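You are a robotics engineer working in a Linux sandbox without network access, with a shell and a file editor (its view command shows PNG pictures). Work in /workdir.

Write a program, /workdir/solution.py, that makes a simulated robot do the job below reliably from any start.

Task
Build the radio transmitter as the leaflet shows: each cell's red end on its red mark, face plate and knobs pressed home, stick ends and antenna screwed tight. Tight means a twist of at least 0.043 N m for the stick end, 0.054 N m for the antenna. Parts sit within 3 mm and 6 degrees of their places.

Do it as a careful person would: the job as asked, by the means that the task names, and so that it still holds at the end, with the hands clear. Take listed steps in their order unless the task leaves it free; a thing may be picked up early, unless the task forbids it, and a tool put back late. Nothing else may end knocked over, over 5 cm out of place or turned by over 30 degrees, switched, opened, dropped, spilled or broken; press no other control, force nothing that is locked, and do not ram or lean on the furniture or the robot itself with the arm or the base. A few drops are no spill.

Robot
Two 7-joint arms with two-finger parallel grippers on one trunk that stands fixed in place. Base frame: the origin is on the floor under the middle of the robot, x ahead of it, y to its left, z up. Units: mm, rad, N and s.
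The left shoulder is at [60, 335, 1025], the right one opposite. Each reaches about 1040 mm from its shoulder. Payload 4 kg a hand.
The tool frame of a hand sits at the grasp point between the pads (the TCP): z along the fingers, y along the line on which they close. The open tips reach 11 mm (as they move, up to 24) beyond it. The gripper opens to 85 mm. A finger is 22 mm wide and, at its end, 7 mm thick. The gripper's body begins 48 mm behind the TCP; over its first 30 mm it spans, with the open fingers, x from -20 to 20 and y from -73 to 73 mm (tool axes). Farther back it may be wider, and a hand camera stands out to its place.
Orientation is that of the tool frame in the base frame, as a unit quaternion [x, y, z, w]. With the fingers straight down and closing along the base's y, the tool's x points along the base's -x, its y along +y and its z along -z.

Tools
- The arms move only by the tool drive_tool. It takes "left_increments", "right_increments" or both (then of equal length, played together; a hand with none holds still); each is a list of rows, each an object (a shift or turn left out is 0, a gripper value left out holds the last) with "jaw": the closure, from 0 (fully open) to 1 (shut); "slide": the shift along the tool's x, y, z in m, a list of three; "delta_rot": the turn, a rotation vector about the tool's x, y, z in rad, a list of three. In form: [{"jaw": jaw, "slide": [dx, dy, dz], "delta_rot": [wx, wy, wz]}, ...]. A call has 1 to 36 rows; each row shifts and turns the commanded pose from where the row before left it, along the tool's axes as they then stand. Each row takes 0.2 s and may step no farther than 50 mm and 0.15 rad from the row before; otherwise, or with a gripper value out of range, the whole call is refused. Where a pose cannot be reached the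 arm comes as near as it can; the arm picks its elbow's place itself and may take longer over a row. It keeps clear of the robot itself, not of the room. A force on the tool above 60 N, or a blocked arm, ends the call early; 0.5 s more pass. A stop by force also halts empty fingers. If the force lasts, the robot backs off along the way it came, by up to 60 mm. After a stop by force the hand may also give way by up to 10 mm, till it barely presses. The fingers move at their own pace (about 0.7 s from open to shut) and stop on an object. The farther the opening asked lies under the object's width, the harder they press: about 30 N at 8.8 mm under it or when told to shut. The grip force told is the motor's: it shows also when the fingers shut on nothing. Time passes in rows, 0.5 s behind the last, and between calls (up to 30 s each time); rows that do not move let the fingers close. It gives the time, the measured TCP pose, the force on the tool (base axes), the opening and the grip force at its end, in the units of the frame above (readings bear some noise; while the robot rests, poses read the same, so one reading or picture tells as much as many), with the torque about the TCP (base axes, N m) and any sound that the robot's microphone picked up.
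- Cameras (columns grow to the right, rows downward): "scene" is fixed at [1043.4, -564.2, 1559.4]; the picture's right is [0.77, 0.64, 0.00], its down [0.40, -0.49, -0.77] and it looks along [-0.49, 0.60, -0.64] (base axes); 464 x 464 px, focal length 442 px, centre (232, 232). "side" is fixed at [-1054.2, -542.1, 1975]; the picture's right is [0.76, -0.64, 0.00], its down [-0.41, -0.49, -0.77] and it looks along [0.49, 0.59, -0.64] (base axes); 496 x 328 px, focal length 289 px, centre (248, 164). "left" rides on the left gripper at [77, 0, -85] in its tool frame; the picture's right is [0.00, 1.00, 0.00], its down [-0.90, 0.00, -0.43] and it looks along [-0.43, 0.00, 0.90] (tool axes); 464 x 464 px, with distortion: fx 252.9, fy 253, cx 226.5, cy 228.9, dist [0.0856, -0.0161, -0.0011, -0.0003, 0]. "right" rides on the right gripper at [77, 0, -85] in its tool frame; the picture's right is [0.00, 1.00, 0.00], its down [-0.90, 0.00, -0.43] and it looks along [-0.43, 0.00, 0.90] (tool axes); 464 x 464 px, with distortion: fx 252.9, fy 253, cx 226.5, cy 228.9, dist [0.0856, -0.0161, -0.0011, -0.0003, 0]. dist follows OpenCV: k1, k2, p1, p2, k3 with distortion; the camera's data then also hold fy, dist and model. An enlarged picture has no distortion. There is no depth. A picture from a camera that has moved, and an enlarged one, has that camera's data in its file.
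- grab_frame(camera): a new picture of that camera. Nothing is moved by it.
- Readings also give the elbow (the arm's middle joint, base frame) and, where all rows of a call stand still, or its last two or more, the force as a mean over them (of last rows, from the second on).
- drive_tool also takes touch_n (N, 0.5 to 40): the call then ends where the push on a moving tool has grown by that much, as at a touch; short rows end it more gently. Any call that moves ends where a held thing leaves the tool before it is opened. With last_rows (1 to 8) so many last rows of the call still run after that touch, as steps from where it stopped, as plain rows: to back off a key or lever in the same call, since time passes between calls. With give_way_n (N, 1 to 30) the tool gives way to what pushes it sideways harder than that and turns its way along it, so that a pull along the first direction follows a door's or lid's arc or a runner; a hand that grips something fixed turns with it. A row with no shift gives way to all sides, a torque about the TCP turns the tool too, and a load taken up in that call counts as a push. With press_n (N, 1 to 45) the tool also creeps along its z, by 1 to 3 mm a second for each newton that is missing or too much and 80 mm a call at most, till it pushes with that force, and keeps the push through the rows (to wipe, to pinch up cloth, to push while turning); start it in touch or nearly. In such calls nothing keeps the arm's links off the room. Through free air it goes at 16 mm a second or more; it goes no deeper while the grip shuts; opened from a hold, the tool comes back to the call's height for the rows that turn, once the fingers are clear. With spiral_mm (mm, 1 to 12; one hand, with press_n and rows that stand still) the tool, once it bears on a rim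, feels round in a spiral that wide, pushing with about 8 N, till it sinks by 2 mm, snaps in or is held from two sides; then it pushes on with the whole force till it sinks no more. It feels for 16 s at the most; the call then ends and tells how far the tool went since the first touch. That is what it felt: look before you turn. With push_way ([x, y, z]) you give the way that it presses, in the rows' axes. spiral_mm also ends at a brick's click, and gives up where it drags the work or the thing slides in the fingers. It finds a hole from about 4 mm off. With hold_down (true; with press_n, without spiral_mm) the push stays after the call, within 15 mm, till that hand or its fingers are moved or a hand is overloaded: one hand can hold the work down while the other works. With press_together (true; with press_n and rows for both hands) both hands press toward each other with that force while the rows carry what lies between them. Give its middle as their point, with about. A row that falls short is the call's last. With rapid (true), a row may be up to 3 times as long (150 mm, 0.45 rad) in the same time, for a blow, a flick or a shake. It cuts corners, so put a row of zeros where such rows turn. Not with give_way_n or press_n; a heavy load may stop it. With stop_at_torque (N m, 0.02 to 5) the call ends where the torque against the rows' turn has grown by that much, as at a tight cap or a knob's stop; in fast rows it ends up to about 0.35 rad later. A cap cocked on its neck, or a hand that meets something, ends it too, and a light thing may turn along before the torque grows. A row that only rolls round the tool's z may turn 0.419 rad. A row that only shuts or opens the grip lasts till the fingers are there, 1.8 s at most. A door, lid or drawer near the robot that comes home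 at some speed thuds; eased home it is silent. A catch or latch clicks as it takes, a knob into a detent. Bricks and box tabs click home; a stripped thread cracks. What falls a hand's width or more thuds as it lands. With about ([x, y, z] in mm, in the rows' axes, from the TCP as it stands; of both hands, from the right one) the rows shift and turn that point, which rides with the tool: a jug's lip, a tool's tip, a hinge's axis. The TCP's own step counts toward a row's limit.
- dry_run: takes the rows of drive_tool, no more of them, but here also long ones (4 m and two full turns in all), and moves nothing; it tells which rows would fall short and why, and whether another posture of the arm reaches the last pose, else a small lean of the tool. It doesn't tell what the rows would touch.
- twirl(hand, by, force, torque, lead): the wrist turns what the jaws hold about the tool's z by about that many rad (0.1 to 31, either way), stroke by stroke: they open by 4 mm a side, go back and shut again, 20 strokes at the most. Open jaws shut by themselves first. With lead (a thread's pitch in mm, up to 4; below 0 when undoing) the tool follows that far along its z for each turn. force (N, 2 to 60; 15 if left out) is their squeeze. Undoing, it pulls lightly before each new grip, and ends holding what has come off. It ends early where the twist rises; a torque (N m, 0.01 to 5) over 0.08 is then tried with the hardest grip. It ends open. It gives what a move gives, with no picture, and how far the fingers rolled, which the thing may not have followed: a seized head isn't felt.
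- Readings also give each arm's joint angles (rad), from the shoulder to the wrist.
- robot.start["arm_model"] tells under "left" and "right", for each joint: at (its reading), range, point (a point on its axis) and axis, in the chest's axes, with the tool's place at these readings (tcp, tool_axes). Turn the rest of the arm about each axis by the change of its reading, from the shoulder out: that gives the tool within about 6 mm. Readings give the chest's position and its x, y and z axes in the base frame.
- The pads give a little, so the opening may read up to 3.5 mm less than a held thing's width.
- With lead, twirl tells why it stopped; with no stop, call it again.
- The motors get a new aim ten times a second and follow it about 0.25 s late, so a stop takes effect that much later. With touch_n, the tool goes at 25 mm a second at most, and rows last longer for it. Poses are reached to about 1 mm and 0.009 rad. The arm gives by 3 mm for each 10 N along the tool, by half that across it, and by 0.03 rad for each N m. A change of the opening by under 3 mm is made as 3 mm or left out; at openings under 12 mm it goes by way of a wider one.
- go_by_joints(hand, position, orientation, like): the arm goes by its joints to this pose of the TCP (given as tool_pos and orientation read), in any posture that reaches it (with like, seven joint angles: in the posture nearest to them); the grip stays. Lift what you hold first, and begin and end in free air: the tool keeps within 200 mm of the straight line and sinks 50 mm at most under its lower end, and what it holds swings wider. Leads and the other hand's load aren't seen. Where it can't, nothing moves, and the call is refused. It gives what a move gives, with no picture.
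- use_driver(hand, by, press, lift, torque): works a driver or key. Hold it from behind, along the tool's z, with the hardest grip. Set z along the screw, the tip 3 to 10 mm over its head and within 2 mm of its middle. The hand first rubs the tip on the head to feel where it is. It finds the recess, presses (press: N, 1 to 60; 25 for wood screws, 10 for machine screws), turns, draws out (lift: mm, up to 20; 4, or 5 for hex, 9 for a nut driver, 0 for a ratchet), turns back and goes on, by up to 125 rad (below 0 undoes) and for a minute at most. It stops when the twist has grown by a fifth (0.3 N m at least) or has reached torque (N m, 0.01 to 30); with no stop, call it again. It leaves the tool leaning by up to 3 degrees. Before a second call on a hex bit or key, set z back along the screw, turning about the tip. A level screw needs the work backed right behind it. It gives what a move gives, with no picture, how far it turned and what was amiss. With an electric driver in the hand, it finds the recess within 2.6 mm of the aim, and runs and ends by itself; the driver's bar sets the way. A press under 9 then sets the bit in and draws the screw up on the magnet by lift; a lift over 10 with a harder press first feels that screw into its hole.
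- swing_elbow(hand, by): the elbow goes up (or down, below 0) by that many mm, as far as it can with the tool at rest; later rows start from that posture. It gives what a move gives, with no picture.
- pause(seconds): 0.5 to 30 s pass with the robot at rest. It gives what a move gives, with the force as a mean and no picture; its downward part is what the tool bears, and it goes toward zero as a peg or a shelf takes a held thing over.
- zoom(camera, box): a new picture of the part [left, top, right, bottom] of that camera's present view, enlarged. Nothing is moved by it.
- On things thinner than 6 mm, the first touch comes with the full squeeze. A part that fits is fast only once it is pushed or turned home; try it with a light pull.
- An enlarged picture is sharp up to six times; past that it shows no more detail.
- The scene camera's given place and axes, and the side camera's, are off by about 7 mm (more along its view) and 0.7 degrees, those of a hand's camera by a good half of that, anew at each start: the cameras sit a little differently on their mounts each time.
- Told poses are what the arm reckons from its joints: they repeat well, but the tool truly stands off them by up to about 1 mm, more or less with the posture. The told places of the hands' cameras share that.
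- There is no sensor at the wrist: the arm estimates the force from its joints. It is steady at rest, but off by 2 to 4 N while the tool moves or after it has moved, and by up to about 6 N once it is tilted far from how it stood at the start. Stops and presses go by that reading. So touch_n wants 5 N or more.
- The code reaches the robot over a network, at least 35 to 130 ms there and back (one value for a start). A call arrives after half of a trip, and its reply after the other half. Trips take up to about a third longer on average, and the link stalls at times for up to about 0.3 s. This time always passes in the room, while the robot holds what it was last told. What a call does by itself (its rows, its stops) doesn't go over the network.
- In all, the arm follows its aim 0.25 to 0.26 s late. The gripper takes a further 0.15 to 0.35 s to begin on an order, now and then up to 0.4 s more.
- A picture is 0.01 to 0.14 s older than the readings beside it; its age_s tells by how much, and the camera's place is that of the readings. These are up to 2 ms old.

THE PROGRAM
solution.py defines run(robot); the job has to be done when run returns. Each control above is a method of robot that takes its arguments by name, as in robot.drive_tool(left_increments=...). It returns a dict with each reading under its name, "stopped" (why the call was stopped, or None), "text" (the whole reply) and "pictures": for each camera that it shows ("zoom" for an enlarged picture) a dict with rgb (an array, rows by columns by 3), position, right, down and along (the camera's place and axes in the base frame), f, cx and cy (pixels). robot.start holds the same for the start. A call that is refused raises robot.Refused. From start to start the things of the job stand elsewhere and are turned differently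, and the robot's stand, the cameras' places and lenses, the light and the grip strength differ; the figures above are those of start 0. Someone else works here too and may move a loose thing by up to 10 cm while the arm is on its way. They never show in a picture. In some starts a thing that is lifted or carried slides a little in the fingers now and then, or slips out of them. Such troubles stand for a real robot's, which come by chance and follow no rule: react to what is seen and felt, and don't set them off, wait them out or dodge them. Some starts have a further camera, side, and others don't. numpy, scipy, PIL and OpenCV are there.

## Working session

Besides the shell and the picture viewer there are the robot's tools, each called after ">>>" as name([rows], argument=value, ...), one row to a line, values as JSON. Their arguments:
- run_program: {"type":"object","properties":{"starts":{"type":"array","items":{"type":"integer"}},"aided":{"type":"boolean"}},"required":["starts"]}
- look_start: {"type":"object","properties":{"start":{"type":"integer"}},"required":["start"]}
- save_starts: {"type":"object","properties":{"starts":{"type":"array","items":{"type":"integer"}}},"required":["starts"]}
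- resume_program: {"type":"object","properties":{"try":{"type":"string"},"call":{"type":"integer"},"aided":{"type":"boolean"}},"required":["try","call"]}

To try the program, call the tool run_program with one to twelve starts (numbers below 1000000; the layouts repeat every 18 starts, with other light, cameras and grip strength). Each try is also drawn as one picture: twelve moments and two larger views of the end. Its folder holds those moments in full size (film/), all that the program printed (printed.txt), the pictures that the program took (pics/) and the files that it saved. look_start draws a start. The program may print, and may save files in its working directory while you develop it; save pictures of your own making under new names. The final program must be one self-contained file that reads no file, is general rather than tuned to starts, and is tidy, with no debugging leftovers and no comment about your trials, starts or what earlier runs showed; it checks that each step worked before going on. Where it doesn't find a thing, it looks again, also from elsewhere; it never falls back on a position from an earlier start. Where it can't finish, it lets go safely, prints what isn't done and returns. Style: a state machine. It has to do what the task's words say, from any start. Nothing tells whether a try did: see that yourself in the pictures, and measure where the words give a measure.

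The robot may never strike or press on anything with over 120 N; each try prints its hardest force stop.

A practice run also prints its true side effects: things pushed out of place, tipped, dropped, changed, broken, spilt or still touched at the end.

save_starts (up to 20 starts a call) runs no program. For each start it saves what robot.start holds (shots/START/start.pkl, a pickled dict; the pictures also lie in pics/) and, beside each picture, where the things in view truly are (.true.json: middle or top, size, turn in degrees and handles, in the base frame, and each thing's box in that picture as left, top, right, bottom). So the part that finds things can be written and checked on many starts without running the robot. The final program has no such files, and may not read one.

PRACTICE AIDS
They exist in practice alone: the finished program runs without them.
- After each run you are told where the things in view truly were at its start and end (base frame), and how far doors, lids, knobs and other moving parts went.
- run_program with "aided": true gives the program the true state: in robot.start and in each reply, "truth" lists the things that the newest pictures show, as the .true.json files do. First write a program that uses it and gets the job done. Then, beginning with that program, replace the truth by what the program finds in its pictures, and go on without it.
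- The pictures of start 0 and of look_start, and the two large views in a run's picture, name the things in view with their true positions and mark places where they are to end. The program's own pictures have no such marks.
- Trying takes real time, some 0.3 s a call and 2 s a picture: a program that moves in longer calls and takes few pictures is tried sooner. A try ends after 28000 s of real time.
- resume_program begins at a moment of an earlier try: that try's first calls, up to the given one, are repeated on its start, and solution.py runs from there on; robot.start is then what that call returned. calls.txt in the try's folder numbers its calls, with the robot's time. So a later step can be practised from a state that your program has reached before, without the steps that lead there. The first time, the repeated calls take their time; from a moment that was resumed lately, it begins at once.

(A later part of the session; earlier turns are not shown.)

>>> run_program(starts=[0,7,10,13], aided=true)

```text
start 0: the program ran to its end; ended at 41 s after 51 calls; force stops 0; side effects: none; picture: runs/004_start0/film.png
truly, at the start (base frame, mm): stick gimbal middle [528.0, -151.0, 778.0], turned 56.0 degrees; stick gimbal middle [765.0, -220.0, 778.0], turned -94.0 degrees; radio module middle [705.0, -270.0, 762.0], turned -6.0 degrees; display module middle [689.0, -192.0, 765.0], turned -43.0 degrees; round cell middle [570.0, -204.0, 761.0], turned 0.0 degrees; round cell middle [570.0, -266.0, 761.0], turned -180.0 degrees; stick end middle [609.0, -127.0, 759.0], turned 28.0 degrees; stick end middle [660.0, -277.0, 759.0], turned 163.0 degrees; trim knob middle [534.0, 237.0, 760.0], turned 114.0 degrees; trim knob middle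 [597.0, 191.0, 760.0], turned 18.0 degrees; face plate middle [710.0, 200.0, 774.0], turned -90.0 degrees; menu knob middle [565.0, 22.0, 760.0], turned 162.0 degrees; antenna middle [780.0, -277.0, 796.0], turned -90.0 degrees; folded teal t-shirt middle [638.0, -435.0, 771.0], turned -89.0 degrees; folded teal t-shirt middle [647.0, -442.0, 750.0], turned -91.0 degrees; gear grease jar middle [590.0, 370.0, 769.0], turned -90.0 degrees
truly, at the end (base frame, mm): stick gimbal middle [528.0, -151.0, 778.0], turned 56.0 degrees; stick gimbal middle [765.0, -220.0, 778.0], turned -94.0 degrees; radio module middle [705.0, -270.0, 762.0], turned -6.0 degrees; display module middle [689.0, -192.0, 765.0], turned -43.0 degrees; round cell middle [570.0, -204.0, 761.0], turned 0.0 degrees; round cell middle [570.0, -266.0, 761.0], turned -180.0 degrees; stick end middle [609.0, -127.0, 759.0], turned 28.0 degrees; stick end middle [660.0, -277.0, 759.0], turned 163.0 degrees; trim knob middle [534.0, 237.0, 760.0], turned 114.0 degrees; trim knob middle [597.0, 191.0, 760.0], turned 18.0 degrees; face plate middle [710.0, 200.0, 774.0], turned -90.0 degrees; menu knob middle [565.0, 22.0, 760.0], turned 162.0 degrees; antenna middle [780.0, -277.0, 796.0], turned -90.0 degrees; gear grease jar middle [590.0, 370.0, 769.0], turned -90.0 degrees; canopy polish bottle middle [665.0, 370.0, 789.0], turned -90.0 degrees; folded teal t-shirt middle [638.0, -435.0, 771.0], turned -89.0 degrees
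t': 10, 'foot_top_z': [750.0, 771.0]}, {'name': 'round cell', 'centre': [570.0, -266.0, 761.0], 'size': [65.0, 18.0, 18.0], 'yaw': -180.0, 'tilt': 10, 'foot_top_z': [750.0, 771.0]}, {'name': 'stick end', 'centre': [609.0, -127.0, 759.0], 'size': [15.0, 15.0, 25.0], 'yaw': 28.0, 'tilt': 86, 'foot_top_z': [751.0, 767.0]}, {'name': 'stick end', 'centre': [660.0, -277.0, 759.0], 'size': [15.0, 15.0, 25.0], 'yaw': 163.0, 'tilt': 86, 'foot_top_z': [751.0, 767.0]}, {'name': 'trim knob', 'centre': [534.0, 237.0, 760.0], 'size': [16.0, 16.0, 17.0], 'yaw': 114.0, 'tilt': 0, 'foot_top_z': [752.0, 769.0]}, {'name': 'trim knob', 'centre': [597.0, 191.0, 760.0], 'size': [16.0, 16.0, 17.0], 'yaw': 18.0, 'tilt': 0, 'foot_top_z': [752.0, 769.0]}, {'name': 'face plate', 'centre': [710.0, 200.0, 774.0], 'size': [170.0, 180.0, 21.0], 'yaw': -90.0, 'tilt': 0, 'foot_top_z': [764.0, 785.0]}, {'name': 'menu knob', 'centre': [565.0, 22.0, 760.0], 'size': [27.0, 27.0, 16.0], 'yaw': 162.0, 'tilt': 0, 'foot_top_z': [752.0, 768.0]}, {'name': 'antenna', 'centre': [780.0, -277.0, 796.0], 'size': [14.0, 14.0, 88.0], 'yaw': -90.0, 'tilt': 0, 'foot_top_z': [752.0, 840.0]}, {'name': 'folded teal t-shirt', 'centre': [638.0, -435.0, 771.0], 'size': [215.0, 244.0, 21.0], 'yaw': -89.0, 'tilt': 0, 'foot_top_z': [761.0, 781.0]}, {'name': 'folded teal t-shirt', 'centre': [647.0, -442.0, 750.0], 'size': [215.0, 244.0, 21.0], 'yaw': -91.0, 'tilt': 0, 'foot_top_z': [738.0, 762.0]}, {'name': 'transmitter case', 'centre': [685.0, -5.0, 775.0], 'size': [170.0, 180.0, 47.0], 'yaw': -90.0, 'tilt': 0, 'foot_top_z': [752.0, 799.0]}]}
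jaw 0 85.1 0.0 17.7
jaw 0.2 68.3 0.0 19.3
jaw 0.4 51.3 0.0 20.5
jaw 0.5 42.3 0.1 21.6
jaw 0.6 34.5 0.0 23.0
jaw 0.7 25.3 0.1 24.2
jaw 0.8 17.2 0.1 25.4
jaw 0.85 13.1 0.1 26.8
jaw 0.9 8.5 0.0 27.8
jaw 1 0.0 24.5 28.9
real 40.09521770477295
right go [ 560 -200 1000] err [-38.1 -30.3 -22.1] [  25.14   16.03 -111.49] F [-0.7, 1.2, -0.9] w 85.1 t 31.7 []
left go [ 560  200 1000] err [-0.3 -0.2 -0.2] [0.   0.32 0.16] F [-1.4, -2.4, 0.9] w 85.1 t 34.8 []
left go [ 560  200 1000] err [-0.8 -0.9  0.9] [-0.31 -0.54 -0.19] F [-3.3, -1.6, -0.2] w 85.1 t 37.8 []
left go [ 450  250 1000] err [0.7 0.9 0.7] [0.24 0.21 0.09] F [0.8, -1.0, 0.3] w 85.1 t 39.4 []
left go [ 450  330 1000] err [-0.2  0.3 -0.5] [-0.11 -0.02  0.01] F [-0.5, -0.5, -0.9] w 85.1 t 40.5 []
right go [600   0 950] err [ -78.9 -228.3   26.7] [  25.     15.59 -110.89] F [-0.3, 0.5, 0.2] w 85.1 t 41.3 []
real 56.2688250541687

start 7: the program ran to its end; ended at 40 s after 51 calls; force stops 0; side effects: none; picture: runs/004_start7/film.png
truly, at the start (base frame, mm): stick gimbal middle [530.0, 90.0, 778.0], turned 95.0 degrees; stick gimbal middle [765.0, -170.0, 778.0], turned -94.0 degrees; radio module middle [839.0, -155.0, 751.0], turned 15.0 degrees; display module middle [719.0, -225.0, 765.0], turned -12.0 degrees; round cell middle [570.0, -154.0, 761.0], turned 0.0 degrees; round cell middle [570.0, -216.0, 761.0], turned -180.0 degrees; stick end middle [507.0, 170.0, 747.0], turned -175.0 degrees; stick end middle [660.0, -184.0, 759.0], turned -138.0 degrees; trim knob middle [497.0, 309.0, 748.0], turned 90.0 degrees; trim knob middle [530.0, 269.0, 760.0], turned -173.0 degrees; face plate middle [710.0, 250.0, 774.0], turned -90.0 degrees; menu knob middle [842.0, 70.0, 748.0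], turned 31.0 degrees; antenna middle [780.0, -227.0, 796.0], turned -90.0 degrees; transmitter case middle [685.0, 45.0, 775.0], turned -90.0 degrees; transmitter building board middle [665.0, 45.0, 752.0], turned -90.0 degrees; gear grease jar middle [590.0, 420.0, 769.0], turned -90.0 degrees
truly, at the end (base frame, mm): stick gimbal middle [530.0, 90.0, 778.0], turned 95.0 degrees; stick gimbal middle [765.0, -170.0, 778.0], turned -94.0 degrees; radio module middle [839.0, -155.0, 751.0], turned 15.0 degrees; display module middle [719.0, -225.0, 765.0], turned -12.0 degrees; round cell middle [570.0, -154.0, 761.0], turned 0.0 degrees; round cell middle [570.0, -216.0, 761.0], turned -180.0 degrees; stick end middle [507.0, 170.0, 747.0], turned -175.0 degrees; stick end middle [660.0, -184.0, 759.0], turned -138.0 degrees; trim knob middle [497.0, 309.0, 748.0], turned 90.0 degrees; trim knob middle [530.0, 269.0, 760.0], turned -173.0 degrees; face plate middle [710.0, 250.0, 774.0], turned -90.0 degrees; menu knob middle [842.0, 70.0, 748.0], turned 31.0 degrees; antenna middle [780.0, -227.0, 796.0], turned -90.0 degrees; gear grease jar middle [590.0, 420.0, 769.0], turned -90.0 degrees; folded teal t-shirt middle [638.0, -385.0, 771.0], turned -89.0 degrees; canopy polish bottle middle [665.0, 420.0, 789.0], turned -90.0 degrees
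ilt': 10, 'foot_top_z': [750.0, 771.0]}, {'name': 'round cell', 'centre': [570.0, -216.0, 761.0], 'size': [65.0, 18.0, 18.0], 'yaw': -180.0, 'tilt': 10, 'foot_top_z': [750.0, 771.0]}, {'name': 'stick end', 'centre': [507.0, 170.0, 747.0], 'size': [15.0, 15.0, 25.0], 'yaw': -175.0, 'tilt': 85, 'foot_top_z': [736.0, 758.0]}, {'name': 'stick end', 'centre': [660.0, -184.0, 759.0], 'size': [15.0, 15.0, 25.0], 'yaw': -138.0, 'tilt': 87, 'foot_top_z': [748.0, 770.0]}, {'name': 'trim knob', 'centre': [497.0, 309.0, 748.0], 'size': [16.0, 16.0, 17.0], 'yaw': 90.0, 'tilt': 90, 'foot_top_z': [737.0, 759.0]}, {'name': 'trim knob', 'centre': [530.0, 269.0, 760.0], 'size': [16.0, 16.0, 17.0], 'yaw': -173.0, 'tilt': 0, 'foot_top_z': [752.0, 769.0]}, {'name': 'face plate', 'centre': [710.0, 250.0, 774.0], 'size': [170.0, 180.0, 21.0], 'yaw': -90.0, 'tilt': 0, 'foot_top_z': [764.0, 785.0]}, {'name': 'menu knob', 'centre': [842.0, 70.0, 748.0], 'size': [27.0, 27.0, 16.0], 'yaw': 31.0, 'tilt': 0, 'foot_top_z': [740.0, 756.0]}, {'name': 'antenna', 'centre': [780.0, -227.0, 796.0], 'size': [14.0, 14.0, 88.0], 'yaw': -90.0, 'tilt': 0, 'foot_top_z': [752.0, 840.0]}, {'name': 'folded teal t-shirt', 'centre': [638.0, -385.0, 771.0], 'size': [215.0, 244.0, 21.0], 'yaw': -89.0, 'tilt': 0, 'foot_top_z': [761.0, 781.0]}, {'name': 'folded teal t-shirt', 'centre': [647.0, -392.0, 750.0], 'size': [215.0, 244.0, 21.0], 'yaw': -91.0, 'tilt': 0, 'foot_top_z': [738.0, 762.0]}, {'name': 'transmitter case', 'centre': [685.0, 45.0, 775.0], 'size': [170.0, 180.0, 47.0], 'yaw': -90.0, 'tilt': 0, 'foot_top_z': [752.0, 799.0]}]}
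jaw 0 85.1 0.1 16.9
jaw 0.2 68.4 0.0 18.2
jaw 0.4 51.3 0.0 19.5
jaw 0.5 42.2 0.1 20.6
jaw 0.6 33.8 0.0 21.9
jaw 0.7 25.1 0.0 23.0
jaw 0.8 17.1 0.0 24.2
jaw 0.85 13.3 0.0 25.2
jaw 0.9 8.4 0.1 26.3
jaw 1 0.0 20.2 27.3
real 37.242902755737305
right go [ 560 -200 1000] err [-34.8  17.  -22.3] [  24.64   16.37 -108.63] F [1.5, -1.0, 1.2] w 84.7 t 29.9 []
left go [ 560  200 1000] err [-0.2  0.2 -0.8] [0.   0.16 0.16] F [0.2, 0.7, -0.7] w 85.1 t 32.8 []
left go [ 560  200 1000] err [-0.1 -0.3  1.3] [-0.25 -0.54  0.06] F [0.8, 0.5, 0.6] w 85.1 t 35.8 []
left go [ 450  250 1000] err [0.6 0.8 0. ] [0.35 0.1  0.08] F [0.0, -0.7, 0.1] w 85.1 t 37.4 []
left go [ 450  330 1000] err [-0.2 -0.1  0.1] [-0.02  0.1  -0.23] F [-1.9, 0.3, 0.1] w 85.1 t 39.1 []
right go [600   0 950] err [ -74.9 -181.2   27.4] [  24.84   16.01 -108.29] F [1.9, -0.3, 0.8] w 84.7 t 39.8 []
real 54.22713828086853

start 10: the program ran to its end; ended at 44 s after 51 calls; force stops 0; side effects: none; picture: runs/004_start10/film.png
truly, at the start (base frame, mm): stick gimbal middle [558.0, -59.0, 778.0], turned 172.0 degrees; stick gimbal middle [781.0, -140.0, 778.0], turned 110.0 degrees; radio module middle [636.0, -123.0, 762.0], turned 88.0 degrees; display module middle [700.0, -115.0, 765.0], turned -93.0 degrees; round cell middle [570.0, -154.0, 761.0], turned 0.0 degrees; round cell middle [570.0, -216.0, 761.0], turned -180.0 degrees; stick end middle [856.0, -29.0, 747.0], turned 47.0 degrees; stick end middle [652.0, -203.0, 759.0], turned -146.0 degrees; trim knob middle [510.0, 351.0, 748.0], turned -128.0 degrees; face plate middle [710.0, 250.0, 774.0], turned -90.0 degrees; menu knob middle [531.0, 168.0, 760.0], turned -43.0 degrees; antenna middle [780.0, -227.0, 796.0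], turned -90.0 degrees; transmitter case middle [685.0, 45.0, 775.0], turned -90.0 degrees; transmitter building board middle [665.0, 45.0, 752.0], turned -90.0 degrees; folded teal t-shirt middle [638.0, -385.0, 771.0], turned -89.0 degrees; folded teal t-shirt middle [647.0, -392.0, 750.0], turned -91.0 degrees
truly, at the end (base frame, mm): stick gimbal middle [558.0, -59.0, 778.0], turned 172.0 degrees; stick gimbal middle [781.0, -140.0, 778.0], turned 110.0 degrees; radio module middle [636.0, -123.0, 762.0], turned 88.0 degrees; display module middle [700.0, -115.0, 765.0], turned -93.0 degrees; round cell middle [570.0, -154.0, 761.0], turned 0.0 degrees; round cell middle [570.0, -216.0, 761.0], turned -180.0 degrees; stick end middle [652.0, -203.0, 759.0], turned -146.0 degrees; trim knob middle [510.0, 351.0, 748.0], turned -128.0 degrees; trim knob middle [698.0, -64.0, 760.0], turned -142.0 degrees; face plate middle [710.0, 250.0, 774.0], turned -90.0 degrees; menu knob middle [531.0, 168.0, 760.0], turned -43.0 degrees; antenna middle [780.0, -227.0, 796.0], turned -90.0 degrees; gear grease jar middle [590.0, 420.0, 769.0], turned -90.0 degrees; folded teal t-shirt middle [638.0, -385.0, 771.0], turned -89.0 degrees; folded teal t-shirt middle [647.0, -392.0, 750.0], turned -91.0 degrees; canopy polish bottle middle [665.0, 420.0, 789.0], turned -90.0 degrees
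'foot_top_z': [750.0, 771.0]}, {'name': 'round cell', 'centre': [570.0, -216.0, 761.0], 'size': [65.0, 18.0, 18.0], 'yaw': -180.0, 'tilt': 10, 'foot_top_z': [750.0, 771.0]}, {'name': 'stick end', 'centre': [856.0, -29.0, 747.0], 'size': [15.0, 15.0, 25.0], 'yaw': 47.0, 'tilt': 87, 'foot_top_z': [737.0, 756.0]}, {'name': 'stick end', 'centre': [652.0, -203.0, 759.0], 'size': [15.0, 15.0, 25.0], 'yaw': -146.0, 'tilt': 86, 'foot_top_z': [751.0, 767.0]}, {'name': 'trim knob', 'centre': [510.0, 351.0, 748.0], 'size': [16.0, 16.0, 17.0], 'yaw': -128.0, 'tilt': 0, 'foot_top_z': [740.0, 757.0]}, {'name': 'trim knob', 'centre': [698.0, -64.0, 760.0], 'size': [16.0, 16.0, 17.0], 'yaw': -142.0, 'tilt': 0, 'foot_top_z': [752.0, 769.0]}, {'name': 'face plate', 'centre': [710.0, 250.0, 774.0], 'size': [170.0, 180.0, 21.0], 'yaw': -90.0, 'tilt': 0, 'foot_top_z': [764.0, 785.0]}, {'name': 'menu knob', 'centre': [531.0, 168.0, 760.0], 'size': [27.0, 27.0, 16.0], 'yaw': -43.0, 'tilt': 0, 'foot_top_z': [752.0, 768.0]}, {'name': 'antenna', 'centre': [780.0, -227.0, 796.0], 'size': [14.0, 14.0, 88.0], 'yaw': -90.0, 'tilt': 0, 'foot_top_z': [752.0, 840.0]}, {'name': 'folded teal t-shirt', 'centre': [638.0, -385.0, 771.0], 'size': [215.0, 244.0, 21.0], 'yaw': -89.0, 'tilt': 0, 'foot_top_z': [761.0, 781.0]}, {'name': 'transmitter case', 'centre': [685.0, 45.0, 775.0], 'size': [170.0, 180.0, 47.0], 'yaw': -90.0, 'tilt': 0, 'foot_top_z': [752.0, 799.0]}, {'name': 'transmitter building board', 'centre': [665.0, 45.0, 752.0], 'size': [600.0, 290.0, 24.0], 'yaw': -90.0, 'tilt': 0, 'foot_top_z': [740.0, 764.0]}]}
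jaw 0 85.1 0.0 19.0
jaw 0.2 68.0 0.0 20.5
jaw 0.4 51.2 0.1 21.7
jaw 0.5 42.0 0.1 23.0
jaw 0.6 33.9 0.0 24.3
jaw 0.7 25.2 0.0 25.5
jaw 0.8 17.1 0.0 26.8
jaw 0.85 13.2 0.1 28.2
jaw 0.9 8.1 0.0 29.5
jaw 1 0.0 19.3 30.7
real 40.87343215942383
right go [ 560 -200 1000] err [-25.2  -8.4 -24.8] [  25.62   15.69 -111.78] F [1.1, -0.1, 0.1] w 85.1 t 33.5 []
left go [ 560  200 1000] err [-0.3 -0.5 -0.4] [0.   0.16 0.  ] F [-0.8, -0.1, -1.4] w 85.1 t 36.6 []
left go [ 560  200 1000] err [0.5 0.6 0.7] [-0.14 -0.41  0.09] F [1.2, -0.9, -0.7] w 85.1 t 39.7 []
left go [ 450  250 1000] err [-0.6 -0.4  0.4] [-0.03  0.1  -0.34] F [-0.2, 0.4, -0.7] w 85.1 t 41.5 []
left go [ 450  330 1000] err [-0.1 -0.7 -0.2] [0.13 0.21 0.22] F [-0.3, 0.1, -1.3] w 85.1 t 43.4 []
right go [600   0 950] err [ -66.1 -207.1   24.2] [  25.46   15.57 -111.71] F [1.0, 0.0, 0.4] w 85.1 t 44.2 []
real 58.17293310165405

start 13: the program ran to its end; ended at 40 s after 51 calls; force stops 0; side effects: none; picture: runs/004_start13/film.png
truly, at the start (base frame, mm): stick gimbal middle [835.0, -126.0, 773.0], turned -142.0 degrees; stick gimbal middle [765.0, -220.0, 778.0], turned -94.0 degrees; radio module middle [668.0, -261.0, 762.0], turned -87.0 degrees; display module middle [700.0, -165.0, 765.0], turned -93.0 degrees; round cell middle [570.0, -204.0, 761.0], turned 0.0 degrees; round cell middle [570.0, -266.0, 761.0], turned -180.0 degrees; stick end middle [549.0, 114.0, 759.0], turned -21.0 degrees; stick end middle [651.0, -217.0, 759.0], turned 139.0 degrees; trim knob middle [494.0, 262.0, 748.0], turned 89.0 degrees; trim knob middle [503.0, 202.0, 748.0], turned 92.0 degrees; face plate middle [710.0, 200.0, 774.0], turned -90.0 degrees; menu knob middle [560.0, -107.0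, 760.0], turned 157.0 degrees; antenna middle [780.0, -277.0, 796.0], turned -90.0 degrees; folded teal t-shirt middle [638.0, -435.0, 771.0], turned -89.0 degrees; folded teal t-shirt middle [647.0, -442.0, 750.0], turned -91.0 degrees; transmitter case middle [685.0, -5.0, 775.0], turned -90.0 degrees
truly, at the end (base frame, mm): stick gimbal middle [835.0, -126.0, 773.0], turned -142.0 degrees; stick gimbal middle [765.0, -220.0, 778.0], turned -94.0 degrees; radio module middle [668.0, -261.0, 762.0], turned -87.0 degrees; display module middle [700.0, -165.0, 765.0], turned -93.0 degrees; round cell middle [570.0, -204.0, 761.0], turned 0.0 degrees; round cell middle [570.0, -266.0, 761.0], turned -180.0 degrees; stick end middle [549.0, 114.0, 759.0], turned -21.0 degrees; stick end middle [651.0, -217.0, 759.0], turned 139.0 degrees; trim knob middle [494.0, 262.0, 748.0], turned 89.0 degrees; trim knob middle [503.0, 202.0, 748.0], turned 92.0 degrees; face plate middle [710.0, 200.0, 774.0], turned -90.0 degrees; menu knob middle [560.0, -107.0, 760.0], turned 157.0 degrees; antenna middle [780.0, -277.0, 796.0], turned -90.0 degrees; gear grease jar middle [590.0, 370.0, 769.0], turned -90.0 degrees; canopy polish bottle middle [665.0, 370.0, 789.0], turned -90.0 degrees; folded teal t-shirt middle [638.0, -435.0, 771.0], turned -89.0 degrees
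oot_top_z': [750.0, 771.0]}, {'name': 'round cell', 'centre': [570.0, -266.0, 761.0], 'size': [65.0, 18.0, 18.0], 'yaw': -180.0, 'tilt': 10, 'foot_top_z': [750.0, 771.0]}, {'name': 'stick end', 'centre': [549.0, 114.0, 759.0], 'size': [15.0, 15.0, 25.0], 'yaw': -21.0, 'tilt': 87, 'foot_top_z': [748.0, 770.0]}, {'name': 'stick end', 'centre': [651.0, -217.0, 759.0], 'size': [15.0, 15.0, 25.0], 'yaw': 139.0, 'tilt': 87, 'foot_top_z': [748.0, 770.0]}, {'name': 'trim knob', 'centre': [494.0, 262.0, 748.0], 'size': [16.0, 16.0, 17.0], 'yaw': 89.0, 'tilt': 87, 'foot_top_z': [737.0, 759.0]}, {'name': 'trim knob', 'centre': [503.0, 202.0, 748.0], 'size': [16.0, 16.0, 17.0], 'yaw': 92.0, 'tilt': 90, 'foot_top_z': [737.0, 759.0]}, {'name': 'face plate', 'centre': [710.0, 200.0, 774.0], 'size': [170.0, 180.0, 21.0], 'yaw': -90.0, 'tilt': 0, 'foot_top_z': [764.0, 785.0]}, {'name': 'menu knob', 'centre': [560.0, -107.0, 760.0], 'size': [27.0, 27.0, 16.0], 'yaw': 157.0, 'tilt': 0, 'foot_top_z': [752.0, 768.0]}, {'name': 'antenna', 'centre': [780.0, -277.0, 796.0], 'size': [14.0, 14.0, 88.0], 'yaw': -90.0, 'tilt': 0, 'foot_top_z': [752.0, 840.0]}, {'name': 'folded teal t-shirt', 'centre': [638.0, -435.0, 771.0], 'size': [215.0, 244.0, 21.0], 'yaw': -89.0, 'tilt': 0, 'foot_top_z': [761.0, 781.0]}, {'name': 'transmitter case', 'centre': [685.0, -5.0, 775.0], 'size': [170.0, 180.0, 47.0], 'yaw': -90.0, 'tilt': 0, 'foot_top_z': [752.0, 799.0]}, {'name': 'transmitter building board', 'centre': [665.0, -5.0, 752.0], 'size': [600.0, 290.0, 24.0], 'yaw': -90.0, 'tilt': 0, 'foot_top_z': [740.0, 764.0]}]}
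jaw 0 85.1 0.0 17.0
jaw 0.2 68.4 0.0 18.3
jaw 0.4 51.1 0.0 19.6
jaw 0.5 41.9 0.2 20.8
jaw 0.6 34.0 0.1 22.1
jaw 0.7 25.2 0.1 23.2
jaw 0.8 17.3 0.0 24.4
jaw 0.85 13.1 0.1 25.4
jaw 0.9 8.5 0.1 26.6
jaw 1 0.0 30.6 27.7
real 38.66449785232544
right go [ 560 -200 1000] err [-15.1 -10.3 -30.9] [  25.98   15.28 -113.38] F [-1.9, -0.6, 0.1] w 85.1 t 30.3 []
left go [ 560  200 1000] err [ 0.8 -0.2 -0.9] [-0.08  0.08  0.16] F [0.1, -0.8, -0.1] w 85.1 t 33.3 []
left go [ 560  200 1000] err [-0.3 -0.1  0.8] [-0.14 -0.18  0.09] F [0.3, -0.5, 0.0] w 85.1 t 36.4 []
left go [ 450  250 1000] err [-0.1  0.6 -0.3] [ 0.43  0.1  -0.38] F [1.6, -1.8, 0.3] w 85.1 t 38.1 []
left go [ 450  330 1000] err [0.  0.4 0.2] [-0.46  0.1   0.04] F [0.3, -1.6, 0.0] w 85.1 t 39.2 []
right go [600   0 950] err [ -55.7 -209.2   19.1] [  25.85   15.28 -113.41] F [-1.5, 0.3, 0.6] w 85.1 t 40.0 []
real 55.3656222820282
```

```bash
cd /workdir/runs; ls; cat *_start10/printed.txt; ls -l --time-style=full-iso */printed.txt */solution.py
```

```text
002_start0
003_start0
004_start0
004_start10
004_start13
004_start7
right go [ 560 -200  950] err [-21.  -10.1  26. ] [  0.24  -0.08 -25.48] F [0.7, -0.8, 0.6] w 85.1 t 2.6 []
right go [ 560 -200  950] err [-22.1 -10.   26.3] [   0.27   -0.   -115.07] F [1.0, -0.4, 0.7] w 85.1 t 3.5 []
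time: 3.5
left_tool_pos: [530.3, 119.7, 999.3]
left_orientation: [0.0, 1.0, -0.001, 0.001]
left_ft_force: [-0.6, 0.8, -1.4]
left_moment: [-0.12, -0.08, -0.01]
left_width: 85.1
left_grasp_force: 0.0
left_joint angles: [0.112, 0.586, -0.545, 1.29, 0.298, 1.342, 2.494]
left_elbow: [289.1, 309.9, 1377.0]
right_tool_pos: [537.9, -210.0, 976.3]
right_orientation: [-0.537, 0.844, 0.0, 0.002]
right_ft_force: [1.0, -0.4, 0.7]
right_moment: [0.11, 0.16, -0.04]
right_width: 85.1
right_grasp_force: 0.0
right_joint angles: [-0.316, 1.319, -2.03, 1.419, 1.368, 2.047, 3.063]
right_elbow: [442.0, -470.0, 1135.0]
right hand out of reach, approached as far as the arm can: row 1 (row 1: joint 6, 7 at its end (1 is at the shoulder); short by 3.0 mm and 0.122 rad)
right joints allow a turn about the tool's z of: [6.283, 0.0]
chest position: [0.0, -0.0, 1024.7]
chest axes: [[1.0, 0.0, 0.0], [0.0, 1.0, 0.0], [0.0, 0.0, 1.0]]
zero [ 537.9 -209.9  976.2] [-0.537, 0.844, 0.0, 0.002] [1.0, -0.4, 0.7] [0.1, 0.15, -0.04]
zero [ 537.9 -209.9  976.2] [-0.537, 0.844, 0.0, 0.002] [0.9, -0.4, 0.7] [0.1, 0.14, -0.04]
right go [ 560 -200  950] err [-23.3  -8.8  25.2] [   0.27   -0.   -115.  ] F [0.9, -0.4, 0.6] w 85.1 t 6.0 []
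right go [ 560 -200  950] err [-23.3  -8.9  25.2] [   0.27   -0.14 -114.59] F [1.0, -0.4, 0.4] w 85.1 t 6.8 []
right go [ 560 -200  950] err [-24.4  -8.9  25. ] [   0.27   -0.14 -114.59] F [0.9, -0.1, 0.4] w 85.1 t 7.6 []
step [ 535.6 -208.8  975. ] [-0.54, 0.841, -0.001, 0.002] [0.9, -0.1, 0.3] [0.1, 0.09, 0.05]
step [ 535.6 -208.8  975. ] [-0.54, 0.841, -0.001, 0.002] [0.9, -0.2, 0.4] [0.11, 0.09, 0.05]
step [ 535.6 -208.8  975. ] [-0.54, 0.841, -0.001, 0.002] [0.9, -0.2, 0.3] [0.11, 0.1, 0.05]
step [ 535.1 -209.4  975.1] [-0.54, 0.841, -0.001, 0.002] [0.6, -0.2, 0.4] [0.1, 0.05, 0.09]
step [ 535.1 -209.2  975. ] [-0.54, 0.841, -0.001, 0.002] [0.5, -0.3, 0.5] [0.1, 0.03, 0.08]
step [ 535.  -210.3  975. ] [-0.54, 0.841, -0.001, 0.002] [0.5, 0.1, 0.1] [0.06, 0.04, 0.05]
step [ 535.  -210.2  975. ] [-0.54, 0.841, -0.001, 0.002] [0.7, 0.3, 0.1] [0.04, 0.06, 0.05]
step [ 534.9 -209.3  974.9] [-0.54, 0.841, -0.001, 0.002] [0.7, -0.2, -0.4] [0.12, 0.01, 0.1]
step [ 534.9 -209.4  975.1] [-0.54, 0.841, -0.001, 0.002] [0.8, 0.0, -0.3] [0.1, 0.03, 0.1]
step [ 534.9 -209.4  975. ] [-0.54, 0.841, -0.001, 0.002] [0.7, 0.0, -0.3] [0.1, 0.01, 0.1]
step [ 534.9 -209.4  975. ] [-0.54, 0.841, -0.001, 0.002] [0.8, -0.2, -0.2] [0.12, 0.02, 0.1]
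step [ 534.9 -208.3  975. ] [-0.54, 0.841, -0.001, 0.002] [1.0, -0.5, -0.1] [0.17, 0.02, 0.11]
{'stopped': None, 'text': 'right hand would fall short: row 1 (row 1: joint 6, 7 at its end (1 is at the shoulder); short by 200.0 mm and 0.0 rad; another posture of the arm reaches the last pose)', 'right hand would fall short': 'row 1 (row 1: joint 6, 7 at its end (1 is at the shoulder); short by 200.0 mm and 0.0 rad; another posture of the arm reaches the last pose)', 'truth': [{'name': 'stick gimbal', 'centre': [558.0, -59.0, 778.0], 'size': [42.0, 42.0, 53.0], 'yaw': 172.0, 'tilt': 0, 'foot_top_z': [752.0, 805.0]}, {'name': 'stick gimbal', 'centre': [781.0, -140.0, 778.0], 'size': [42.0, 42.0, 53.0], 'yaw': 110.0, 'tilt': 0, 'foot_top_z': [752.0, 805.0]}, {'name': 'radio module', 'centre': [636.0, -123.0, 762.0], 'size': [22.0, 40.0, 21.0], 'yaw': 88.0, 'tilt': 0, 'foot_top_z': [752.0, 773.0]}, {'name': 'display module', 'centre': [700.0, -115.0, 765.0], 'size': [54.0, 26.0, 26.0], 'yaw': -93.0, 'tilt': 0, 'foot_top_z': [752.0, 778.0]}, {'name': 'round cell', 'centre': [570.0, -154.0, 761.0], 'size': [65.0, 18.0, 18.0], 'yaw': 0.0, 'tilt': 10, 'foot_top_z': [750.0, 771.0]}, {'name': 'round cell', 'centre': [570.0, -216.0, 761.0], 'size': [65.0, 18.0, 18.0], 'yaw': -180.0, 'tilt': 10, 'foot_top_z': [750.0, 771.0]}, {'name': 'stick end', 'centre': [856.0, -29.0, 747.0], 'size': [15.0, 15.0, 25.0], 'yaw': 47.0, 'tilt': 87, 'foot_top_z': [737.0, 756.0]}, {'name': 'stick end', 'centre': [652.0, -203.0, 759.0], 'size': [15.0, 15.0, 25.0], 'yaw': -146.0, 'tilt': 86, 'foot_top_z': [751.0, 767.0]}, {'name': 'trim knob', 'centre': [510.0, 351.0, 748.0], 'size': [16.0, 16.0, 17.0], 'yaw': -128.0, 'tilt': 0, 'foot_top_z': [740.0, 757.0]}, {'name': 'face plate', 'centre': [710.0, 250.0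, 774.0], 'size': [170.0, 180.0, 21.0], 'yaw': -90.0, 'tilt': 0, 'foot_top_z': [764.0, 785.0]}, {'name': 'menu knob', 'centre': [531.0, 168.0, 760.0], 'size': [27.0, 27.0, 16.0], 'yaw': -43.0, 'tilt': 0, 'foot_top_z': [752.0, 768.0]}, {'name': 'antenna', 'centre': [780.0, -227.0, 796.0], 'size': [14.0, 14.0, 88.0], 'yaw': -90.0, 'tilt': 0, 'foot_top_z': [752.0, 840.0]}, {'name': 'folded teal t-shirt', 'centre': [638.0, -385.0, 771.0], 'size': [215.0, 244.0, 21.0], 'yaw': -89.0, 'tilt': 0, 'foot_top_z': [761.0, 781.0]}, {'name': 'transmitter case', 'centre': [685.0, 45.0, 775.0], 'size': [170.0, 180.0, 47.0], 'yaw': -90.0, 'tilt': 0, 'foot_top_z': [752.0, 799.0]}, {'name': 'transmitter building board', 'centre': [665.0, 45.0, 752.0], 'size': [600.0, 290.0, 24.0], 'yaw': -90.0, 'tilt': 0, 'foot_top_z': [740.0, 764.0]}, {'name': 'folded teal t-shirt', 'centre': [647.0, -392.0, 750.0], 'size': [215.0, 244.0, 21.0], 'yaw': -91.0, 'tilt': 0, 'foot_top_z': [738.0, 762.0]}], 'pictures': {}}
{'stopped': None, 'text': 'every row is in reach', 'every row is in reach': '', 'truth': [{'name': 'stick gimbal', 'centre': [558.0, -59.0, 778.0], 'size': [42.0, 42.0, 53.0], 'yaw': 172.0, 'tilt': 0, 'foot_top_z': [752.0, 805.0]}, {'name': 'stick gimbal', 'centre': [781.0, -140.0, 778.0], 'size': [42.0, 42.0, 53.0], 'yaw': 110.0, 'tilt': 0, 'foot_top_z': [752.0, 805.0]}, {'name': 'radio module', 'centre': [636.0, -123.0, 762.0], 'size': [22.0, 40.0, 21.0], 'yaw': 88.0, 'tilt': 0, 'foot_top_z': [752.0, 773.0]}, {'name': 'display module', 'centre': [700.0, -115.0, 765.0], 'size': [54.0, 26.0, 26.0], 'yaw': -93.0, 'tilt': 0, 'foot_top_z': [752.0, 778.0]}, {'name': 'round cell', 'centre': [570.0, -154.0, 761.0], 'size': [65.0, 18.0, 18.0], 'yaw': 0.0, 'tilt': 10, 'foot_top_z': [750.0, 771.0]}, {'name':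 'round cell', 'centre': [570.0, -216.0, 761.0], 'size': [65.0, 18.0, 18.0], 'yaw': -180.0, 'tilt': 10, 'foot_top_z': [750.0, 771.0]}, {'name': 'stick end', 'centre': [856.0, -29.0, 747.0], 'size': [15.0, 15.0, 25.0], 'yaw': 47.0, 'tilt': 87, 'foot_top_z': [737.0, 756.0]}, {'name': 'stick end', 'centre': [652.0, -203.0, 759.0], 'size': [15.0, 15.0, 25.0], 'yaw': -146.0, 'tilt': 86, 'foot_top_z': [751.0, 767.0]}, {'name': 'trim knob', 'centre': [510.0, 351.0, 748.0], 'size': [16.0, 16.0, 17.0], 'yaw': -128.0, 'tilt': 0, 'foot_top_z': [740.0, 757.0]}, {'name': 'face plate', 'centre': [710.0, 250.0, 774.0], 'size': [170.0, 180.0, 21.0], 'yaw': -90.0, 'tilt': 0, 'foot_top_z': [764.0, 785.0]}, {'name': 'menu knob', 'centre': [531.0, 168.0, 760.0], 'size': [27.0, 27.0, 16.0], 'yaw': -43.0, 'tilt': 0, 'foot_top_z': [752.0, 768.0]}, {'name': 'antenna', 'centre': [780.0, -227.0, 796.0], 'size': [14.0, 14.0, 88.0], 'yaw': -90.0, 'tilt': 0, 'foot_top_z': [752.0, 840.0]}, {'name': 'folded teal t-shirt', 'centre': [638.0, -385.0, 771.0], 'size': [215.0, 244.0, 21.0], 'yaw': -89.0, 'tilt': 0, 'foot_top_z': [761.0, 781.0]}, {'name': 'transmitter case', 'centre': [685.0, 45.0, 775.0], 'size': [170.0, 180.0, 47.0], 'yaw': -90.0, 'tilt': 0, 'foot_top_z': [752.0, 799.0]}, {'name': 'transmitter building board', 'centre': [665.0, 45.0, 752.0], 'size': [600.0, 290.0, 24.0], 'yaw': -90.0, 'tilt': 0, 'foot_top_z': [740.0, 764.0]}, {'name': 'folded teal t-shirt', 'centre': [647.0, -392.0, 750.0], 'size': [215.0, 244.0, 21.0], 'yaw': -91.0, 'tilt': 0, 'foot_top_z': [738.0, 762.0]}], 'pictures': {}}
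{'stopped': None, 'text': 'taken', 'taken': '', 'truth': [{'name': 'stick gimbal', 'centre': [558.0, -59.0, 778.0], 'size': [42.0, 42.0, 53.0], 'yaw': 172.0, 'tilt': 0, 'foot_top_z': [752.0, 805.0]}, {'name': 'stick gimbal', 'centre': [781.0, -140.0, 778.0], 'size': [42.0, 42.0, 53.0], 'yaw': 110.0, 'tilt': 0, 'foot_top_z': [752.0, 805.0]}, {'name': 'radio module', 'centre': [636.0, -123.0, 762.0], 'size': [22.0, 40.0, 21.0], 'yaw': 88.0, 'tilt': 0, 'foot_top_z': [752.0, 773.0]}, {'name': 'display module', 'centre': [700.0, -115.0, 765.0], 'size': [54.0, 26.0, 26.0], 'yaw': -93.0, 'tilt': 0, 'foot_top_z': [752.0, 778.0]}, {'name': 'round cell', 'centre': [570.0, -154.0, 761.0], 'size': [65.0, 18.0, 18.0], 'yaw': 0.0, 'tilt': 10, 'foot_top_z': [750.0, 771.0]}, {'name': 'round cell', 'centre': [570.0, -216.0, 761.0], 'size': [65.0, 18.0, 18.0], 'yaw': -180.0, 'tilt': 10, 'foot_top_z': [750.0, 771.0]}, {'name': 'stick end', 'centre': [856.0, -29.0, 747.0], 'size': [15.0, 15.0, 25.0], 'yaw': 47.0, 'tilt': 87, 'foot_top_z': [737.0, 756.0]}, {'name': 'stick end', 'centre': [652.0, -203.0, 759.0], 'size': [15.0, 15.0, 25.0], 'yaw': -146.0, 'tilt': 86, 'foot_top_z': [751.0, 767.0]}, {'name': 'trim knob', 'centre': [510.0, 351.0, 748.0], 'size': [16.0, 16.0, 17.0], 'yaw': -128.0, 'tilt': 0, 'foot_top_z': [740.0, 757.0]}, {'name': 'trim knob', 'centre': [698.0, -64.0, 760.0], 'size': [16.0, 16.0, 17.0], 'yaw': -142.0, 'tilt': 0, 'foot_top_z': [752.0, 769.0]}, {'name': 'face plate', 'centre': [710.0, 250.0, 774.0], 'size': [170.0, 180.0, 21.0], 'yaw': -90.0, 'tilt': 0, 'foot_top_z': [764.0, 785.0]}, {'name': 'menu knob', 'centre': [531.0, 168.0, 760.0], 'size': [27.0, 27.0, 16.0], 'yaw': -43.0, 'tilt': 0, 'foot_top_z': [752.0, 768.0]}, {'name': 'antenna', 'centre': [780.0, -227.0,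 796.0], 'size': [14.0, 14.0, 88.0], 'yaw': -90.0, 'tilt': 0, 'foot_top_z': [752.0, 840.0]}, {'name': 'folded teal t-shirt', 'centre': [638.0, -385.0, 771.0], 'size': [215.0, 244.0, 21.0], 'yaw': -89.0, 'tilt': 0, 'foot_top_z': [761.0, 781.0]}, {'name': 'transmitter case', 'centre': [685.0, 45.0, 775.0], 'size': [170.0, 180.0, 47.0], 'yaw': -90.0, 'tilt': 0, 'foot_top_z': [752.0, 799.0]}, {'name': 'transmitter building board', 'centre': [665.0, 45.0, 752.0], 'size': [600.0, 290.0, 24.0], 'yaw': -90.0, 'tilt': 0, 'foot_top_z': [740.0, 764.0]}]}
jaw 0 85.1 0.0 19.0
jaw 0.2 68.0 0.0 20.5
jaw 0.4 51.2 0.1 21.7
jaw 0.5 42.0 0.1 23.0
jaw 0.6 33.9 0.0 24.3
jaw 0.7 25.2 0.0 25.5
jaw 0.8 17.1 0.0 26.8
jaw 0.85 13.2 0.1 28.2
jaw 0.9 8.1 0.0 29.5
jaw 1 0.0 19.3 30.7
real 40.87343215942383
right go [ 560 -200 1000] err [-25.2  -8.4 -24.8] [  25.62   15.69 -111.78] F [1.1, -0.1, 0.1] w 85.1 t 33.5 []
left go [ 560  200 1000] err [-0.3 -0.5 -0.4] [0.   0.16 0.  ] F [-0.8, -0.1, -1.4] w 85.1 t 36.6 []
left go [ 560  200 1000] err [0.5 0.6 0.7] [-0.14 -0.41  0.09] F [1.2, -0.9, -0.7] w 85.1 t 39.7 []
left go [ 450  250 1000] err [-0.6 -0.4  0.4] [-0.03  0.1  -0.34] F [-0.2, 0.4, -0.7] w 85.1 t 41.5 []
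left go [ 450  330 1000] err [-0.1 -0.7 -0.2] [0.13 0.21 0.22] F [-0.3, 0.1, -1.3] w 85.1 t 43.4 []
right go [600   0 950] err [ -66.1 -207.1   24.2] [  25.46   15.57 -111.71] F [1.0, 0.0, 0.4] w 85.1 t 44.2 []
real 58.17293310165405
-rw-r--r-- 1 agent agent  2469 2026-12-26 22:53:52.083998854 +0000 002_start0/printed.txt
-rw-r--r-- 1 agent agent  2954 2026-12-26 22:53:41.259182989 +0000 002_start0/solution.py
-rw-r--r-- 1 agent agent  3733 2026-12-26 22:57:27.797776336 +0000 003_start0/printed.txt
-rw-r--r-- 1 agent agent  5763 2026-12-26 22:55:08.463448231 +0000 003_start0/solution.py
-rw-r--r-- 1 agent agent 11129 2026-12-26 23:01:14.846673263 +0000 004_start0/printed.txt
-rw-r--r-- 1 agent agent  4843 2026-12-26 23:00:17.543166238 +0000 004_start0/solution.py
-rw-r--r-- 1 agent agent 11124 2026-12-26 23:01:19.326100836 +0000 004_start10/printed.txt
-rw-r--r-- 1 agent agent  4843 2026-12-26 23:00:20.301428734 +0000 004_start10/solution.py
-rw-r--r-- 1 agent agent 11168 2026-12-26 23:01:15.534719302 +0000 004_start13/printed.txt
-rw-r--r-- 1 agent agent  4843 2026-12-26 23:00:19.286107715 +0000 004_start13/solution.py
-rw-r--r-- 1 agent agent 11103 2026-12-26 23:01:18.093991219 +0000 004_start7/printed.txt
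-rw-r--r-- 1 agent agent  4843 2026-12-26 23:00:23.081451198 +0000 004_start7/solution.py
```

```bash
cd /workdir; cat > dev/kin.py <<'EOF'
import numpy as np, cv2, pickle, os, time
from scipy.spatial.transform import Rotation as Rot

UP = np.array([0., 0., 1.])
DOWN = np.diag([-1., 1., -1.])


def unit(v):
    return v / np.linalg.norm(v, axis=-1, keepdims=True)


def rotv(v):
    return cv2.Rodrigues(np.asarray(v, float))[0]


def rotvec(R):
    return Rot.from_matrix(R).as_rotvec()


def rx(deg):
    return rotv([np.radians(deg), 0, 0])


def ry(deg):
    return rotv([0, np.radians(deg), 0])


def rz(deg):
    return rotv([0, 0, np.radians(deg)])


def swing(a, b):
    axis = np.cross(a, b)
    s = np.linalg.norm(axis)
    return axis / s * np.arctan2(s, a @ b) if s > 1e-9 else np.zeros(3)


def zyz(R):
    return (np.arctan2(R[..., 1, 2], R[..., 0, 2]), np.arccos(np.clip(R[..., 2, 2], -1, 1)),
            np.arctan2(R[..., 2, 1], -R[..., 2, 0]))


def wrap(a):
    return (a + np.pi) % (2 * np.pi) - np.pi


class Kinematics:
    def __init__(self, model, chest):
        pts, axes = np.array(model['point'], float), np.array(model['axis'], float)
        tcp, tool = np.array(model['tcp'], float), np.array(model['tool_axes'], float).T
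        self.shoulder = np.array([pts[0, 0], pts[0, 1], pts[1, 2]]) + chest
        self.upper, self.fore = np.linalg.norm(pts[3] - pts[1]), np.linalg.norm(pts[5] - pts[3])
        self.hand = np.linalg.norm(tcp - pts[5])
        self.side = np.sign(self.shoulder[1])
        for i in range(6, -1, -1):
            back = rotv(-axes[i] * model['at'][i])
            axes[i + 1:] = axes[i + 1:] @ back.T
            tool = back @ tool
        self.sign = np.round([axes[i, 1 if i % 2 else 2] for i in range(7)])
        self.tool0 = np.round(tool)
        self.limit = np.array(model['range'], float)

    def frame(self, p, R):
        d = p - self.hand * R[..., 2] - self.shoulder
        n = np.linalg.norm(d, axis=-1, keepdims=True)
        d = d / n
        up = unit(UP - d * d[..., 2:])
        return d, up, self.side * np.cross(up, d), n

    def swivel(self, p, R, elbow):
        _, up, out, _ = self.frame(p, R)
        return np.arctan2((elbow - self.shoulder) @ out, (elbow - self.shoulder) @ up)

    def joints(self, p, R, psi):
        d, up, out, n = self.frame(p, R)
        m = np.clip(n, 150, self.upper + self.fore - 0.01)
        a = (self.upper ** 2 - self.fore ** 2 + m * m) / (2 * m)
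        e = up * np.cos(psi) + out * np.sin(psi)
        elbow = a * d + np.sqrt(self.upper ** 2 - a * a) * e
        u, f, ax = unit(elbow), unit(m * d - elbow), np.cross(e, d)
        q1, q2, q3 = zyz(np.stack([np.cross(ax, u), ax, u], -1))
        q5, q6, q7 = zyz(np.stack([np.cross(ax, f), ax, f], -2) @ R @ self.tool0.T)
        q4 = np.arccos(np.clip((u * f).sum(-1), -1, 1))
        return np.stack([q1, q2, q3, q4, q5, q6, q7], -1) * self.sign, n[..., 0]
EOF
cat > dev/t1.py <<'EOF'
import sys; sys.path.insert(0,'/workdir/dev')
from kin import *
np.set_printoptions(precision=2,suppress=True,linewidth=200)
for s in (0,1,7,12,15):
    st=pickle.load(open(f'shots/{s}/start.pkl','rb'))
    for h in ('left','right'):
        k=Kinematics(st['arm_model'][h],np.array(st['chest position']))
        p=np.array(st[h+'_tool_pos']);R=Rot.from_quat(st[h+'_orientation']).as_matrix()
        psi=k.swivel(p,R,np.array(st[h+'_elbow']))
        print(s,h,np.degrees(psi).round(),k.joints(p,R,psi)[0],np.array(st[h+'_joint angles']),k.sign,round(k.upper),round(k.fore),round(k.hand,1))
EOF
python3 dev/t1.py
```

```text
0 left 14.0 [-0.03  0.28 -0.66  1.4   0.17  1.51  2.52] [ 0.02  0.29 -0.58  1.39  0.16  1.51  2.55] [-1.  1.  1.  1.  1.  1.  1.] 421 314 309.5
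0 right 52.0 [-0.94  0.63 -1.66  1.63  0.63  1.57  2.41] [-0.9   0.64 -1.59  1.6   0.64  1.56  2.43] [ 1.  1. -1.  1. -1.  1. -1.] 421 314 309.5
1 left 16.0 [-0.14  0.3  -0.77  1.52  0.21  1.41  2.5 ] [-0.08  0.31 -0.69  1.5   0.2   1.41  2.52] [-1.  1.  1.  1.  1.  1.  1.] 421 315 309.5
1 right 40.0 [-0.62  0.57 -1.29  1.59  0.55  1.4   2.42] [-0.58  0.58 -1.23  1.56  0.56  1.39  2.44] [ 1.  1. -1.  1. -1.  1. -1.] 421 314 309.5
7 left 25.0 [-0.18  0.49 -0.81  1.34  0.36  1.45  2.52] [-0.14  0.5  -0.76  1.32  0.34  1.44  2.54] [-1.  1.  1.  1.  1.  1.  1.] 421 314 309.5
7 right 18.0 [-0.07  0.35 -0.78  1.45  0.24  1.44  2.43] [-0.02  0.36 -0.71  1.43  0.23  1.44  2.45] [ 1.  1. -1.  1. -1.  1. -1.] 421 314 309.5
12 left 12.0 [ 0.42  0.36 -0.51  1.48  0.18  1.35  2.2 ] [ 0.46  0.36 -0.45  1.46  0.16  1.35  2.22] [-1.  1.  1.  1.  1.  1.  1.] 421 314 309.5
12 right -30.0 [ 0.48  0.55  0.94  1.48 -0.45  1.34 -2.65] [ 0.52  0.54  0.99  1.5  -0.46  1.35 -2.63] [ 1.  1. -1.  1. -1.  1. -1.] 421 314 309.5
15 left 39.0 [-0.68  0.45 -1.54  1.55  0.45  1.57  2.29] [-0.62  0.47 -1.46  1.53  0.47  1.56  2.31] [-1.  1.  1.  1.  1.  1.  1.] 421 314 309.5
15 right 17.0 [-0.2   0.3  -0.85  1.51  0.23  1.43  2.48] [-0.14  0.31 -0.78  1.49  0.22  1.42  2.5 ] [ 1.  1. -1.  1. -1.  1. -1.] 421 314 309.5
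```

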